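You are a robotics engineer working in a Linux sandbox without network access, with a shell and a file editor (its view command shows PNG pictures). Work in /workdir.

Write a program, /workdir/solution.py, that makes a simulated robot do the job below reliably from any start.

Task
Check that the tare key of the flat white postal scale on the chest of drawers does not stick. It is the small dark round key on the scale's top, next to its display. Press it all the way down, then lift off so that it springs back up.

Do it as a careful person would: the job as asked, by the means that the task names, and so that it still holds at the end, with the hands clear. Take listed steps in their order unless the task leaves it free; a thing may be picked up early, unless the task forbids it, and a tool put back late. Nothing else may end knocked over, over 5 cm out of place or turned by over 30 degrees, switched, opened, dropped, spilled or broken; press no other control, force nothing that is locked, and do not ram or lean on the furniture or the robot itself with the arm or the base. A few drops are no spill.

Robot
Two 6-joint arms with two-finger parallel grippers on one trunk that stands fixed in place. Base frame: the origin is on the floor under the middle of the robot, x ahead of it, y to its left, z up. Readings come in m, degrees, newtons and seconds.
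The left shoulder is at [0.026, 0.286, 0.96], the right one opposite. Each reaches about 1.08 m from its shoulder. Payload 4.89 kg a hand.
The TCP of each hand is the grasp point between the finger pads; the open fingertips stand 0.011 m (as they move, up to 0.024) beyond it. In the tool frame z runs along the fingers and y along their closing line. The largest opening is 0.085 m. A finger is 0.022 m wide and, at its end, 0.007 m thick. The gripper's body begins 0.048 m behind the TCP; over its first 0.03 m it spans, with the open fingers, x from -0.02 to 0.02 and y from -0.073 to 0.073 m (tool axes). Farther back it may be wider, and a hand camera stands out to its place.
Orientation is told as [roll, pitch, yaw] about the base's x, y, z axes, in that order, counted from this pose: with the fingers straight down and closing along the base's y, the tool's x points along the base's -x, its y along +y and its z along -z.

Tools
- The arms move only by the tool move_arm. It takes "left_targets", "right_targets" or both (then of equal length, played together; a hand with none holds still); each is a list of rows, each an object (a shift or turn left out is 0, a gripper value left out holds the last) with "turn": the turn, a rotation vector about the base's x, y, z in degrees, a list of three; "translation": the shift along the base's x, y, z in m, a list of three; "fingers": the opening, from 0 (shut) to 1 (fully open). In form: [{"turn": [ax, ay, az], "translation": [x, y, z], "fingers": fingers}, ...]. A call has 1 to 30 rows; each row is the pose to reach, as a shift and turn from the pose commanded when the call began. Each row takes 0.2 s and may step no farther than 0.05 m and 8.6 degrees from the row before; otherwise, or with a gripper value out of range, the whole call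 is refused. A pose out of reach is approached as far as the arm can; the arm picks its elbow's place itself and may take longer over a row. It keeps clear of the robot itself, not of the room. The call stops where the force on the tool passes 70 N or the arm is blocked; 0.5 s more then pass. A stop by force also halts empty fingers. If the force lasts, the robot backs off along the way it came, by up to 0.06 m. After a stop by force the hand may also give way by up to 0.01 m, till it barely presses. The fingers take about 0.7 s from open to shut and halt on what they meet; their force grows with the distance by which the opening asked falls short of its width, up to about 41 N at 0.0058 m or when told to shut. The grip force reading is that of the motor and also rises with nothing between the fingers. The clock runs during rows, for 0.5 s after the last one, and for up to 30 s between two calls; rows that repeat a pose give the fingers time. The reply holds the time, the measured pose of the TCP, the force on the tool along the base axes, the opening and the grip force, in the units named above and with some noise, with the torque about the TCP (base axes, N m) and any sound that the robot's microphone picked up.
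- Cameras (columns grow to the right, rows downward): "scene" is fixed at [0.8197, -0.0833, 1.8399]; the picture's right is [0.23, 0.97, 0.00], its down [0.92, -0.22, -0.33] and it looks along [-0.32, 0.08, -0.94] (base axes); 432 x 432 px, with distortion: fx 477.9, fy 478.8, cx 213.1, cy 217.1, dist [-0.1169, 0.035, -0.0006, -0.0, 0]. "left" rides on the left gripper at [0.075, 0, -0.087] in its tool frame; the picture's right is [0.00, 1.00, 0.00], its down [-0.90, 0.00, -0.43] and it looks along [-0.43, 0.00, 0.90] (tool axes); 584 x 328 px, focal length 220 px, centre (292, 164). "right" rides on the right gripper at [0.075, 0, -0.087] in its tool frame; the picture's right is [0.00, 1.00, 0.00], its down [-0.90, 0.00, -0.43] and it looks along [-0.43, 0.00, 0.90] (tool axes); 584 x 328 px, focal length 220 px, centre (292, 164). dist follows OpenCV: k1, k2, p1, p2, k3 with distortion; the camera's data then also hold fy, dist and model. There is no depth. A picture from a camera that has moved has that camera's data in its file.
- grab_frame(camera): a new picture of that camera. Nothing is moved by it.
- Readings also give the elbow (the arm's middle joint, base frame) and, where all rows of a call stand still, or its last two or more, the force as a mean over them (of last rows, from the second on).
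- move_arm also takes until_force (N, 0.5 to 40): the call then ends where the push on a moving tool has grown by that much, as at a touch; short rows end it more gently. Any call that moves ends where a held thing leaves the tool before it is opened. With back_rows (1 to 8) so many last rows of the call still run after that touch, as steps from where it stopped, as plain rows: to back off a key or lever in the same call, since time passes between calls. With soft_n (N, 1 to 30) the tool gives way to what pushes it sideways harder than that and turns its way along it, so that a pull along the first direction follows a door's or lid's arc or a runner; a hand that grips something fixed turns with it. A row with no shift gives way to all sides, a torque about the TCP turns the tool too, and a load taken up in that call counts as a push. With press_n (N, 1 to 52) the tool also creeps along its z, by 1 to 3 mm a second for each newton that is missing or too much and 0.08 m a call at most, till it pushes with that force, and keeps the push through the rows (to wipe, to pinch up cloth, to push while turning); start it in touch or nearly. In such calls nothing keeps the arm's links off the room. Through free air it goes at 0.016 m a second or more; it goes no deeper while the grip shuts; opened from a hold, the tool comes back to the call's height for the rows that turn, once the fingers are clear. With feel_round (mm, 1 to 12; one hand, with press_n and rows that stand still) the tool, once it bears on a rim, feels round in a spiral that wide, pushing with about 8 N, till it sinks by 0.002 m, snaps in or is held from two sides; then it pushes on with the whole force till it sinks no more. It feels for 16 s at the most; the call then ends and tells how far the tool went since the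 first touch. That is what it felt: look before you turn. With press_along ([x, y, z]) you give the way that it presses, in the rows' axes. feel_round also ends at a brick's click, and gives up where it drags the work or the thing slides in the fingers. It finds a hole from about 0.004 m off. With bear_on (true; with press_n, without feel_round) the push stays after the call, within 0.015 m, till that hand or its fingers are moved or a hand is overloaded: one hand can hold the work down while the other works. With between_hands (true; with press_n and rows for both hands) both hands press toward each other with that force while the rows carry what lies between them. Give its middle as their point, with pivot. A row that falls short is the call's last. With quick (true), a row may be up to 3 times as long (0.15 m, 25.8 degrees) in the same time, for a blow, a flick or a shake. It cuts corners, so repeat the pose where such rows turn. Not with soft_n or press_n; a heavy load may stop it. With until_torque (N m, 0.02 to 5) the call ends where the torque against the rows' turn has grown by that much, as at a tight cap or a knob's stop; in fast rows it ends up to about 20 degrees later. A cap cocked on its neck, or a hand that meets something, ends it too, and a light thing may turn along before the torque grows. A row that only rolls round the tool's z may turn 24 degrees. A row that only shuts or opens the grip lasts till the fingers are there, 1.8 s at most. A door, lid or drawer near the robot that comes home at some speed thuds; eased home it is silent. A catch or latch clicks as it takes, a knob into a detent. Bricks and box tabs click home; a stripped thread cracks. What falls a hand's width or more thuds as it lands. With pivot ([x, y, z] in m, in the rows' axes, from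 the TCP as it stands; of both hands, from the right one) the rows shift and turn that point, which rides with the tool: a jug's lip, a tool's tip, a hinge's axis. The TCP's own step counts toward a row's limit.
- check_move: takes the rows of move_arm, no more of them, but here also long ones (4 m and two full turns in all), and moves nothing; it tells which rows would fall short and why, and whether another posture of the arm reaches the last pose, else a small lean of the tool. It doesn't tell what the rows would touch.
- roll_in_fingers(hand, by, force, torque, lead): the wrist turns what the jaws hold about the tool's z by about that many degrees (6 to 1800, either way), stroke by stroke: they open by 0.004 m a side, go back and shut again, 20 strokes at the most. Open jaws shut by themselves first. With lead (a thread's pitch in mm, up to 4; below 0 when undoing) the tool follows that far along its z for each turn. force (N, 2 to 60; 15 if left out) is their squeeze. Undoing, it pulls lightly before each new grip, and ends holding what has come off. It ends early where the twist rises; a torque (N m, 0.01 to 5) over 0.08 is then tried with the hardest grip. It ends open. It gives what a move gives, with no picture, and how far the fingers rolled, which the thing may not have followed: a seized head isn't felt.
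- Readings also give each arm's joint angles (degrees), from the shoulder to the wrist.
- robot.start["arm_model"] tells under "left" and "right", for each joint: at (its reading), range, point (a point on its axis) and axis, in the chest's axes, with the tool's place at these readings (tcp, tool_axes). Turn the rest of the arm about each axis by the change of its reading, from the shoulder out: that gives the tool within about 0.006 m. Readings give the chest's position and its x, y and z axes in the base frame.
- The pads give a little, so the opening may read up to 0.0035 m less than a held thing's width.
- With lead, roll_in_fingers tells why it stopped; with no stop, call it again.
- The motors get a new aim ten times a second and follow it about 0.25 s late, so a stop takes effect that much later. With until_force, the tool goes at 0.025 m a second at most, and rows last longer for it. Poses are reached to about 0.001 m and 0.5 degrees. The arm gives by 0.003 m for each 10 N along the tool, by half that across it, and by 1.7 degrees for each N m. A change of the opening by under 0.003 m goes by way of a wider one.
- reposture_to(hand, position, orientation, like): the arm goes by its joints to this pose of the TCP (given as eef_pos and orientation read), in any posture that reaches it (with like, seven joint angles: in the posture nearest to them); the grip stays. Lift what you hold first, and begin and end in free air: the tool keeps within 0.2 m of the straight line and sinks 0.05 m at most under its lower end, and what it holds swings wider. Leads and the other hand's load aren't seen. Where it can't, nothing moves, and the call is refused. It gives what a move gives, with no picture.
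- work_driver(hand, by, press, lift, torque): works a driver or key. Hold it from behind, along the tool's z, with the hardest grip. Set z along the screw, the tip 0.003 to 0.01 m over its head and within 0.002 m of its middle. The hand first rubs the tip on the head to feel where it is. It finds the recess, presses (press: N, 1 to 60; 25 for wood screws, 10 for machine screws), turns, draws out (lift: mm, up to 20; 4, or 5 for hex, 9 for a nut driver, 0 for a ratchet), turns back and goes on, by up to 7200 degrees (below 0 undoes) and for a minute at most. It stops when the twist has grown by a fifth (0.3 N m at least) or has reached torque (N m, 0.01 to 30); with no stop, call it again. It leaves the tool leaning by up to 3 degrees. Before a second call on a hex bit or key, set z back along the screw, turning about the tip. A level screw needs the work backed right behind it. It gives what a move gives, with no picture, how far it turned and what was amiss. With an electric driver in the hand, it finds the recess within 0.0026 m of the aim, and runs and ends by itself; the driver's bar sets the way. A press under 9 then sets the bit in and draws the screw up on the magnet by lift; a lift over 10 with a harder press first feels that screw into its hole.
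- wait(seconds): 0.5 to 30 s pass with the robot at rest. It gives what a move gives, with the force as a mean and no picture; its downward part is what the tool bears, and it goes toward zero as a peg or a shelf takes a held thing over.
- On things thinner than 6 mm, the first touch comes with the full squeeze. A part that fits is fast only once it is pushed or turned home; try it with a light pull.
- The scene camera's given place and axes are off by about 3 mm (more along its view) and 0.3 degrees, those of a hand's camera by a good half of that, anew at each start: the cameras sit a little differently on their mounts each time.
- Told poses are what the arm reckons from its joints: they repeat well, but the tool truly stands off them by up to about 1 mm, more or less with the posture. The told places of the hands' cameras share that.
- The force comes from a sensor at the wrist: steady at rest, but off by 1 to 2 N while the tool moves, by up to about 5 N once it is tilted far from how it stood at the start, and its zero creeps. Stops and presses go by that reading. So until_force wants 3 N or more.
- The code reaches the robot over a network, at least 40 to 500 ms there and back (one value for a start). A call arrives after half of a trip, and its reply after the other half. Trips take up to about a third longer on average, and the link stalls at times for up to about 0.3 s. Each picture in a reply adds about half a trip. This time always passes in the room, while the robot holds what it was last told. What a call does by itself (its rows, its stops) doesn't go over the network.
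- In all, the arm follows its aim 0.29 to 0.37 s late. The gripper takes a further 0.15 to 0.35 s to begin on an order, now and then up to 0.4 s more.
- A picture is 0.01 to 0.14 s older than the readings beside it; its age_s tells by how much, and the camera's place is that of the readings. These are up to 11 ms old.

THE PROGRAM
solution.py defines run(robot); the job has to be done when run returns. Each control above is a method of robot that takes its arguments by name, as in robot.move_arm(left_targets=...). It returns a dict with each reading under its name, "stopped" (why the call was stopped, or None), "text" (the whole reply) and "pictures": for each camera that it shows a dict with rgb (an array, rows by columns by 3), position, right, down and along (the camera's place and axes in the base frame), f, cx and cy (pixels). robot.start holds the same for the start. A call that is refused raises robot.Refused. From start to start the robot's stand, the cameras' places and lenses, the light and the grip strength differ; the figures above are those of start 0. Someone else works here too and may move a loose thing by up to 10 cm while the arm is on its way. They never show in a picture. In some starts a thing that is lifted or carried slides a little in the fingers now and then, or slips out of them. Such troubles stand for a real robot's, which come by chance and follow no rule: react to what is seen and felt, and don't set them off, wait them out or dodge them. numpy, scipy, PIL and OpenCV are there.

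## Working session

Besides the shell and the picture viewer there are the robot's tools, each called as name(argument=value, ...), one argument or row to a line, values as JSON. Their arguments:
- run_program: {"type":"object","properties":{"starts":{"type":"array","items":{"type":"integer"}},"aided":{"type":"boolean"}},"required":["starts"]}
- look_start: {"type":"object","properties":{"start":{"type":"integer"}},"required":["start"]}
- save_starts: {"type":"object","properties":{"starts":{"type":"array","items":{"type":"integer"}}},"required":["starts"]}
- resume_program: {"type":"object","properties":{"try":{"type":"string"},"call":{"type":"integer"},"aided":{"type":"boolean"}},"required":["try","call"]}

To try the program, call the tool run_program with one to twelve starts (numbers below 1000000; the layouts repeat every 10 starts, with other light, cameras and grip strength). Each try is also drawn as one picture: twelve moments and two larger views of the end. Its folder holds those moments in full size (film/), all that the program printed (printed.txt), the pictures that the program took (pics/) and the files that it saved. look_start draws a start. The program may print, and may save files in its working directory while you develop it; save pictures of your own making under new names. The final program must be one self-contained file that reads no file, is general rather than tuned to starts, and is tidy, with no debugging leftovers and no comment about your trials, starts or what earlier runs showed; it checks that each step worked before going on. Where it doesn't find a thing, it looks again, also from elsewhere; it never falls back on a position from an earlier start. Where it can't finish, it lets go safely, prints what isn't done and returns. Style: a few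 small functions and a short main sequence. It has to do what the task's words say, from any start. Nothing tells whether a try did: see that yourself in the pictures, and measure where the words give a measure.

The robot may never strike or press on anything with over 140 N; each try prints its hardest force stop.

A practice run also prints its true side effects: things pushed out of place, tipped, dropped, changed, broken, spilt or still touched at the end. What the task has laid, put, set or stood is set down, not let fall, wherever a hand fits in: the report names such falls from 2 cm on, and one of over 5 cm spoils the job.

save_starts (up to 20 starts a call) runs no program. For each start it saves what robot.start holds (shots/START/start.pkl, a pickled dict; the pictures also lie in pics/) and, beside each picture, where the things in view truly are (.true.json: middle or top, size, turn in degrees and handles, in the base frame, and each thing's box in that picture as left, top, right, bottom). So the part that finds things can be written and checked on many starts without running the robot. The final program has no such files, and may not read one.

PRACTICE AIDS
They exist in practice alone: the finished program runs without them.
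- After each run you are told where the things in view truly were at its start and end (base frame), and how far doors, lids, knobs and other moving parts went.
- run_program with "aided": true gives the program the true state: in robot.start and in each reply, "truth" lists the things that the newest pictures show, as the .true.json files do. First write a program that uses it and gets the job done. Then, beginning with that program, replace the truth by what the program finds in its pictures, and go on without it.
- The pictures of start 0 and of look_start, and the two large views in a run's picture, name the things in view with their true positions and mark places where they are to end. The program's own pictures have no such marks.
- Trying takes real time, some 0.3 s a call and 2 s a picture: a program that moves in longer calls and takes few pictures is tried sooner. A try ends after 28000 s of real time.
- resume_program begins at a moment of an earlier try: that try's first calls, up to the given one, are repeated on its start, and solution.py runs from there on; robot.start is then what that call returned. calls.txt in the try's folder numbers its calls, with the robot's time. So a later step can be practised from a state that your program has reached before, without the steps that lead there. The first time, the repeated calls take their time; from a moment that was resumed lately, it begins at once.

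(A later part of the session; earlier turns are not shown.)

View /workdir/runs/013_start470120/film.png

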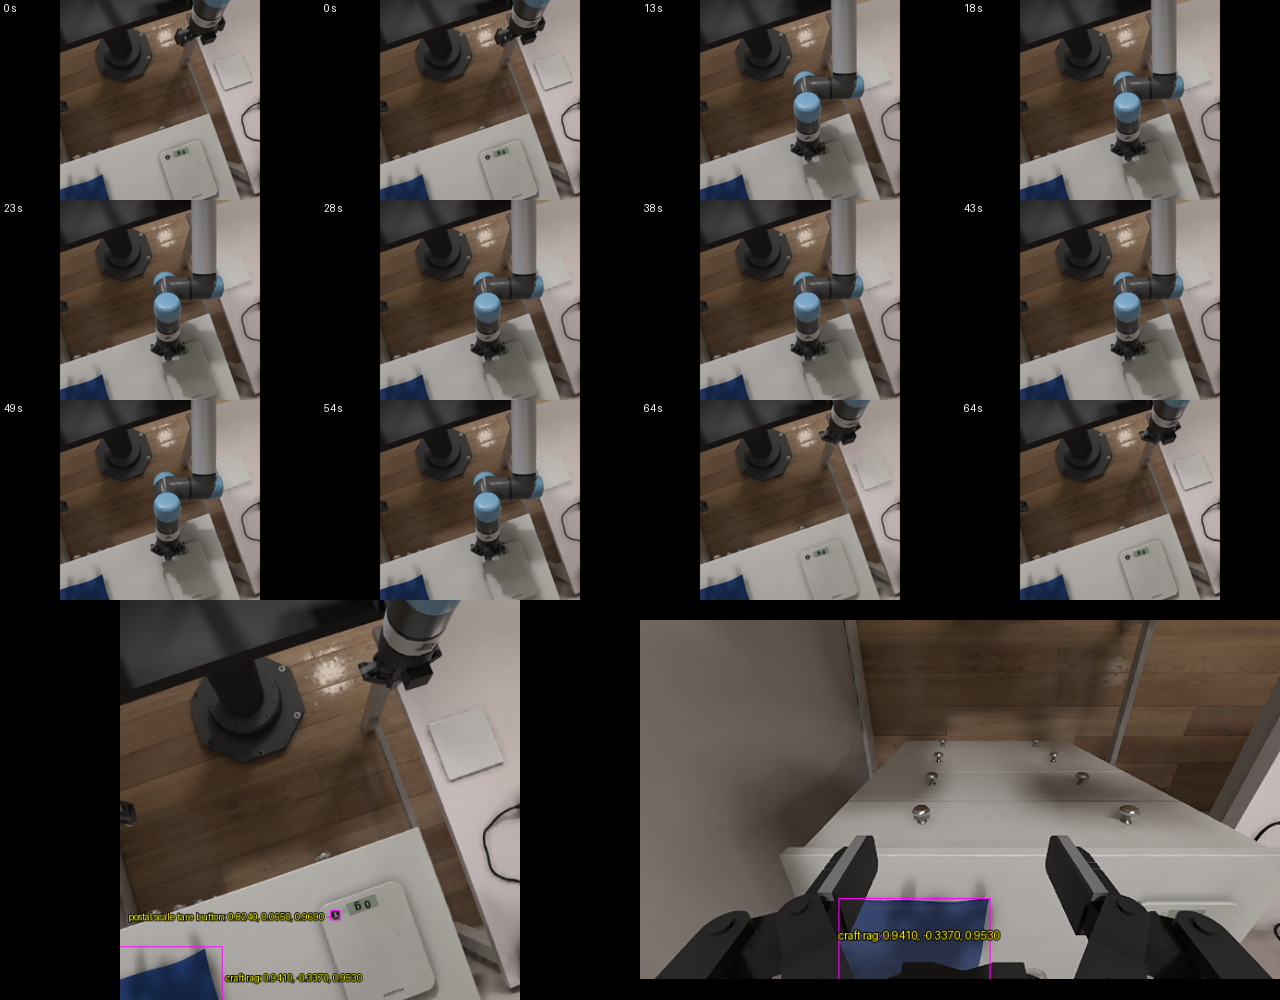

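```bash
cd /workdir && md5sum solution.py dev/final.py && python3 -c "import ast;ast.parse(open('solution.py').read());print('syntax ok')" && cat solution.py
```

```text
75157be43384706e959c50c5d25118b4  solution.py
75157be43384706e959c50c5d25118b4  dev/final.py
syntax ok
"""Press the postal scale's tare key all the way down and let it spring back up."""
import cv2
import numpy as np
from scipy.spatial.transform import Rotation

# The scale's face (m).
KEY_WIDTH = 0.0175
DISPLAY_LENGTH, DISPLAY_WIDTH = 0.057, 0.022
KEY_TO_DISPLAY = 0.054

# The robot (m, degrees).
SHOULDERS = {"left": np.array([0.026, 0.286, 0.96]), "right": np.array([0.026, -0.286, 0.96])}
TIP = np.array([-0.011, 0.0, -0.024])  # the shut fingertips' near edge, from the TCP of an unturned hand
LEAN = 35.0                            # forward lean: gives reach and keeps the key in the camera's view
LOOKOUTS = ((0.60, 0.15, 0), (0.70, 0.08, -10), (0.70, 0.22, 10))  # ahead, outward, heading

# Places of the fingertip as (ahead, left, up) from the key's middle, along the hand's heading (m).
STAND_OFF = (-0.14, 0.0, 0.15)
SIDE_VIEWS = ((-0.03, 0.04, 0.07), (-0.03, -0.04, 0.07))
HOVER = (0.0, 0.0, 0.025)
NEAR = (0.0, 0.0, 0.009)

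# The press (m, N).
STEP, MOST_STEPS = 0.0007, 32
TOUCH_FORCE, FULL_FORCE, FORCE_LIMIT = 1.0, 6.0, 14.0
LEAST_STROKE = 0.00055

# Each attempt: whether it looks with the scene camera first, and whether it presses with the nearer hand.
ATTEMPTS = ((True, True), (False, True), (True, False), (False, False))


class Trouble(Exception):
    """A step did not work."""


# ---------------------------------------------------------------- seeing

def optics(cam):
    """The camera's matrix, its distortion, and its axes as rows."""
    matrix = np.array([[cam["f"], 0, cam["cx"] - 0.5], [0, cam.get("fy", cam["f"]), cam["cy"] - 0.5], [0, 0, 1]])
    return matrix, np.array(cam.get("dist", np.zeros(5)), float), np.array([cam["right"], cam["down"], cam["along"]])


def dark_discs(cam, darkness):
    """Yield the middles of dark, level discs, each placed at the distance that makes it as wide as the key."""
    matrix, dist, axes = optics(cam)
    grey = cv2.GaussianBlur(cam["rgb"].astype(np.float32).mean(axis=2), (0, 0), 0.6) + 1
    shade = grey / cv2.morphologyEx(grey, cv2.MORPH_CLOSE, np.ones((45, 45), np.uint8))
    dark = np.uint8(cv2.resize(shade, None, fx=3, fy=3) < darkness)
    for outline in cv2.findContours(dark, cv2.RETR_LIST, cv2.CHAIN_APPROX_SIMPLE)[0]:
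        hull = cv2.convexHull(outline)
        if not 100 < cv2.contourArea(hull) < 15000:
            continue
        flat = cv2.undistortPoints((hull - 1.0) / 3, matrix, dist).reshape(-1, 2)
        rays = np.c_[flat, np.ones(len(flat))] @ axes
        if np.any(rays[:, 2] > -0.33 * np.linalg.norm(rays, axis=1)):  # too flat a view
            continue
        rim = np.float32(1000 * rays[:, :2] / -rays[:, 2:])  # in mm, on a level plane 1 m under the camera
        blob = cv2.moments(rim)
        radius = np.sqrt(blob["m00"] / np.pi)
        if radius > 0.75 * cv2.minEnclosingCircle(rim)[1]:
            middle = np.array([blob["m10"] / blob["m00"], blob["m01"] / blob["m00"], -1000])
            yield cam["position"] + middle * KEY_WIDTH / (2 * radius)


def top_view(cam, point, half):
    """The level plane round the point as seen from above, 1 mm a pixel; rows run along x, columns along y."""
    matrix, dist, axes = optics(cam)
    x, y, z = (point - cam["position"]) * 1000
    view = np.array([[-z, 0, half - y], [0, -z, half - x], [0, 0, 1]])
    turn = np.array([[0, 1, 0], [1, 0, 0], [0, 0, -1]]) @ axes.T
    maps = cv2.initUndistortRectifyMap(matrix, dist, turn, view, (2 * half + 1,) * 2, cv2.CV_32FC1)
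    return cv2.remap(cam["rgb"], *maps, cv2.INTER_LINEAR).astype(np.float32)


def pale_green_patches(view, ring):
    """Yield the outlines of solid, pale green patches wholly surrounded by white like that of the ring."""
    grey = view.mean(axis=2)
    colour = np.log(cv2.GaussianBlur(view, (0, 0), 2.0) + 5)
    green = colour[..., 1] - (colour[..., 0] + colour[..., 2]) / 2
    green -= np.median(green[ring])
    mask = cv2.morphologyEx(np.uint8(green > 0.028), cv2.MORPH_OPEN, np.ones((3, 3), np.uint8))
    for outline in cv2.findContours(mask, cv2.RETR_EXTERNAL, cv2.CHAIN_APPROX_SIMPLE)[0]:
        hull = cv2.convexHull(outline)
        if cv2.contourArea(outline) > max(400, 0.7 * cv2.contourArea(hull)):
            inside, border = (cv2.drawContours(np.zeros_like(mask), [hull], 0, 1, pen) > 0 for pen in (-1, 8))
            if np.median(green[inside]) < 0.2 and np.percentile(grey[border], 5) > 0.32 * np.median(grey[ring]):
                yield outline


def display_fits(cam, point, half=115):
    """If the disc lies on white, yield (misfit, seen size over true size) for what looks like the display beside it."""
    view = top_view(cam, point, half)
    grey = view.mean(axis=2)
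    away = np.hypot(*np.mgrid[-half:half + 1, -half:half + 1]) / 1000
    ring = (away > 0.75 * KEY_WIDTH) & (away < 1.1 * KEY_WIDTH)
    plate = np.percentile(grey[ring], 10)
    if plate < 1.4 * np.median(grey[away < 0.45 * KEY_WIDTH]) or plate < 0.35 * np.percentile(cam["rgb"], 95):
        return
    for outline in pale_green_patches(view, ring):
        offset = np.array(cv2.minAreaRect(outline)[0]) - half
        distance = max(np.linalg.norm(offset), 1.0)
        size = distance / 1000 / KEY_TO_DISPLAY
        along, across = np.array([offset, [-offset[1], offset[0]]]) / distance @ outline[:, 0].T / 1000 / size
        misfit = max(abs(size - 1) / 0.35, abs(np.ptp(along) / DISPLAY_LENGTH - 1) / 0.25,
                     abs(np.ptp(across) / DISPLAY_WIDTH - 1) / 0.45)
        if misfit < 1:
            yield misfit, size


def find_key(cam):
    """The key's middle from one picture, or None. Its direction is exact, its distance only rough."""
    for darkness in (0.58, 0.45, 0.7):
        found = [(*fit, point) for point in dark_discs(cam, darkness) for fit in display_fits(cam, point)]
        if found:
            _, size, point = min(found, key=lambda fit: fit[0])
            return cam["position"] + (point - cam["position"]) / size
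    return None


def triangulate(sightings):
    """The point where the lines of sight (eye, rough point) meet, or None if they disagree."""
    lines = [(np.eye(3) - np.outer(p - eye, p - eye) / np.sum((p - eye) ** 2), eye) for eye, p in sightings]
    point = np.linalg.solve(sum(across for across, _ in lines), sum(across @ eye for across, eye in lines))
    miss = max(np.linalg.norm(across @ (point - eye)) for across, eye in lines)
    spread = max(np.linalg.norm(rough - point) for _, rough in sightings)
    return point if miss < 0.0015 and spread < 0.015 else None


# ---------------------------------------------------------------- moving

class Hand:
    """One hand with its fingers shut, steered by the edge of its fingertips that is lowest as it leans."""

    def __init__(self, robot, side):
        self.robot, self.side, self.reply = robot, side, robot.start
        self.home = self.tip(), self.turn()
        self.heading = 0.0

    def turn(self):
        return Rotation.from_euler("xyz", self.reply[self.side + "_orientation"], degrees=True)

    def tip(self):
        return self.reply[self.side + "_eef_pos"] + self.turn().apply(TIP)

    def feel(self):
        """The fingertip's height and the upward force on it."""
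        return self.tip()[2], self.reply[self.side + "_wrist_force"][2]

    def play(self, rows, **options):
        self.reply = self.robot.move_arm(**{self.side + "_targets": rows}, **options)
        if self.reply["stopped"]:
            raise Trouble(f"the {self.side} hand was stopped: {self.reply['stopped']}")

    def rise(self, height):
        """Take one short step straight up (or down) and settle."""
        self.play([{"translation": [0.0, 0.0, height]}] * 2)

    def go(self, tip, turn=None, **options):
        """Move straight to a pose in free air, leaning along the heading unless a turn is given."""
        if turn is None:
            turn = Rotation.from_euler("xyz", [0, -LEAN, self.heading], degrees=True)
        shift = tip - turn.apply(TIP) - self.reply[self.side + "_eef_pos"]
        spin = (turn * self.turn().inv()).as_rotvec(degrees=True)
        count = int(max(np.linalg.norm(shift) / 0.03, np.linalg.norm(spin) / 6)) + 2
        parts = [*np.linspace(0, 1, count + 1)[1:], 1.0]
        self.play([{"translation": (shift * part).tolist(), "turn": (spin * part).tolist(), "fingers": 0.0}
                   for part in parts], **options)
        miss = np.linalg.norm(self.tip() - tip)
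        if miss > 0.004:
            raise Trouble(f"the {self.side} hand ended {miss * 1000:.0f} mm from its aim")

    def go_by(self, point, offset, **options):
        """Move to an offset from the point, leaning toward the point as seen from the shoulder."""
        x, y, _ = point - SHOULDERS[self.side]
        self.heading = np.degrees(np.arctan2(y, x))
        self.go(point + Rotation.from_euler("z", self.heading, degrees=True).apply(offset), **options)

    def withdraw(self):
        """Lift clear and go back to where the hand began. Tells whether it got there."""
        try:
            if self.tip()[2] < self.home[0][2] - 0.08:
                self.rise(0.03)
            if np.linalg.norm(self.tip() - self.home[0]) > 0.01:
                self.go(*self.home)
            return True
        except (Trouble, self.robot.Refused) as trouble:
            print("Could not withdraw fully:", trouble)
            return False


# ---------------------------------------------------------------- the job

def picture(robot, camera):
    return robot.grab_frame(camera=camera)["pictures"][camera]


def views(robot, hands, scene_first):
    """Yield pictures of the space ahead, from the scene camera and from each hand held out at several places."""
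    if scene_first:
        yield picture(robot, "scene")
    for hand in hands:
        outward = np.sign(SHOULDERS[hand.side][1])
        for ahead, aside, heading in LOOKOUTS:
            hand.heading = heading * outward
            hand.go(np.array([ahead, aside * outward, hand.home[0][2]]))
            yield picture(robot, hand.side)
        hand.withdraw()
        yield picture(robot, "scene")


def search(robot, hands, scene_first):
    """The rough place of the key."""
    for cam in views(robot, hands, scene_first):
        key = find_key(cam)
        if key is not None:
            return key
    raise Trouble("no camera shows the tare key")


def choose(hands, key, nearer):
    """The hand nearer to the key, or else the farther one, with its fellow out of the way."""
    hand, other = sorted(hands, key=lambda h: np.linalg.norm(key - SHOULDERS[h.side]), reverse=not nearer)
    if not other.withdraw():
        raise Trouble(f"the {other.side} hand is in the way")
    return hand


def sight(hand, key, offset):
    """Look from an offset to where the key is thought to be; gives the line of sight (eye, rough point)."""
    hand.go_by(key, offset)
    for _ in range(2):
        cam = picture(hand.robot, hand.side)
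        seen = find_key(cam)
        if seen is not None:
            return np.array(cam["position"]), seen
    raise Trouble("the hand's camera does not show the tare key")


def aim(hand, key):
    """Measure the key from both sides and confirm it from just above; begin anew if it has moved meanwhile."""
    for _ in range(3):
        _, key = sight(hand, key, STAND_OFF)
        sightings = [sight(hand, key, offset) for offset in SIDE_VIEWS]
        key = triangulate(sightings)
        if key is not None:
            sightings.append(sight(hand, key, HOVER))
            key = triangulate(sightings)
        if key is not None:
            return key
        _, key = sightings[-1]
    raise Trouble("the views of the key do not agree")


def stroke(trace):
    """How far up the key pushed on the fingertip, from readings (height, force) that run from its stop into the air."""
    heights, forces = np.array(trace).T
    pushed = np.logical_and.accumulate(forces - forces[-3:].mean() > TOUCH_FORCE)
    return heights[pushed].max(initial=heights[0]) - heights[0]


def press(hand, key):
    """Push down in short steps until the key has given way and stands hard on its stop."""
    trace, clicked = [hand.feel()], False
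    hand.go_by(key, NEAR, until_force=FULL_FORCE)
    trace.append(hand.feel())
    for _ in range(MOST_STEPS):
        hand.rise(-STEP)
        trace.append(hand.feel())
        clicked = clicked or "click" in hand.reply["text"]
        push, sunk = trace[-1][1] - trace[0][1], trace[-3][0] - trace[-1][0]
        if push > FULL_FORCE and sunk < STEP / 2:
            if not clicked and stroke(trace[::-1]) < LEAST_STROKE:
                raise Trouble("nothing gave way under the fingertip")
            print(f"The key is down on its stop under {push:.1f} N" + (" and has clicked." if clicked else "."))
            return
        if push > FORCE_LIMIT:
            break
    raise Trouble("the fingertip met no firm stop")


def release(hand):
    """Lift off in short steps, feeling that the key follows the fingertip up."""
    trace = [hand.feel()]
    while trace[-1][0] - trace[0][0] < 0.005 and len(trace) < MOST_STEPS:
        hand.rise(STEP)
        trace.append(hand.feel())
    if stroke(trace) < LEAST_STROKE:
        raise Trouble("the key was not felt to spring back")


def run(robot):
    hands = [Hand(robot, side) for side in SHOULDERS]
    for scene_first, nearer in ATTEMPTS:
        try:
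            key = search(robot, hands, scene_first)
            hand = choose(hands, key, nearer)
            key = aim(hand, key)
            press(hand, key)
            release(hand)
        except (Trouble, robot.Refused) as trouble:
            print("This attempt failed:", trouble)
            for hand in hands:
                hand.withdraw()
        else:
            print("The tare key went all the way down and sprang back up: it does not stick.")
            print("Done." if hand.withdraw() else "Not done: the hand is not back at rest.")
            return
    print("Not done: the tare key was not confirmed to go all the way down and spring back up.")
```

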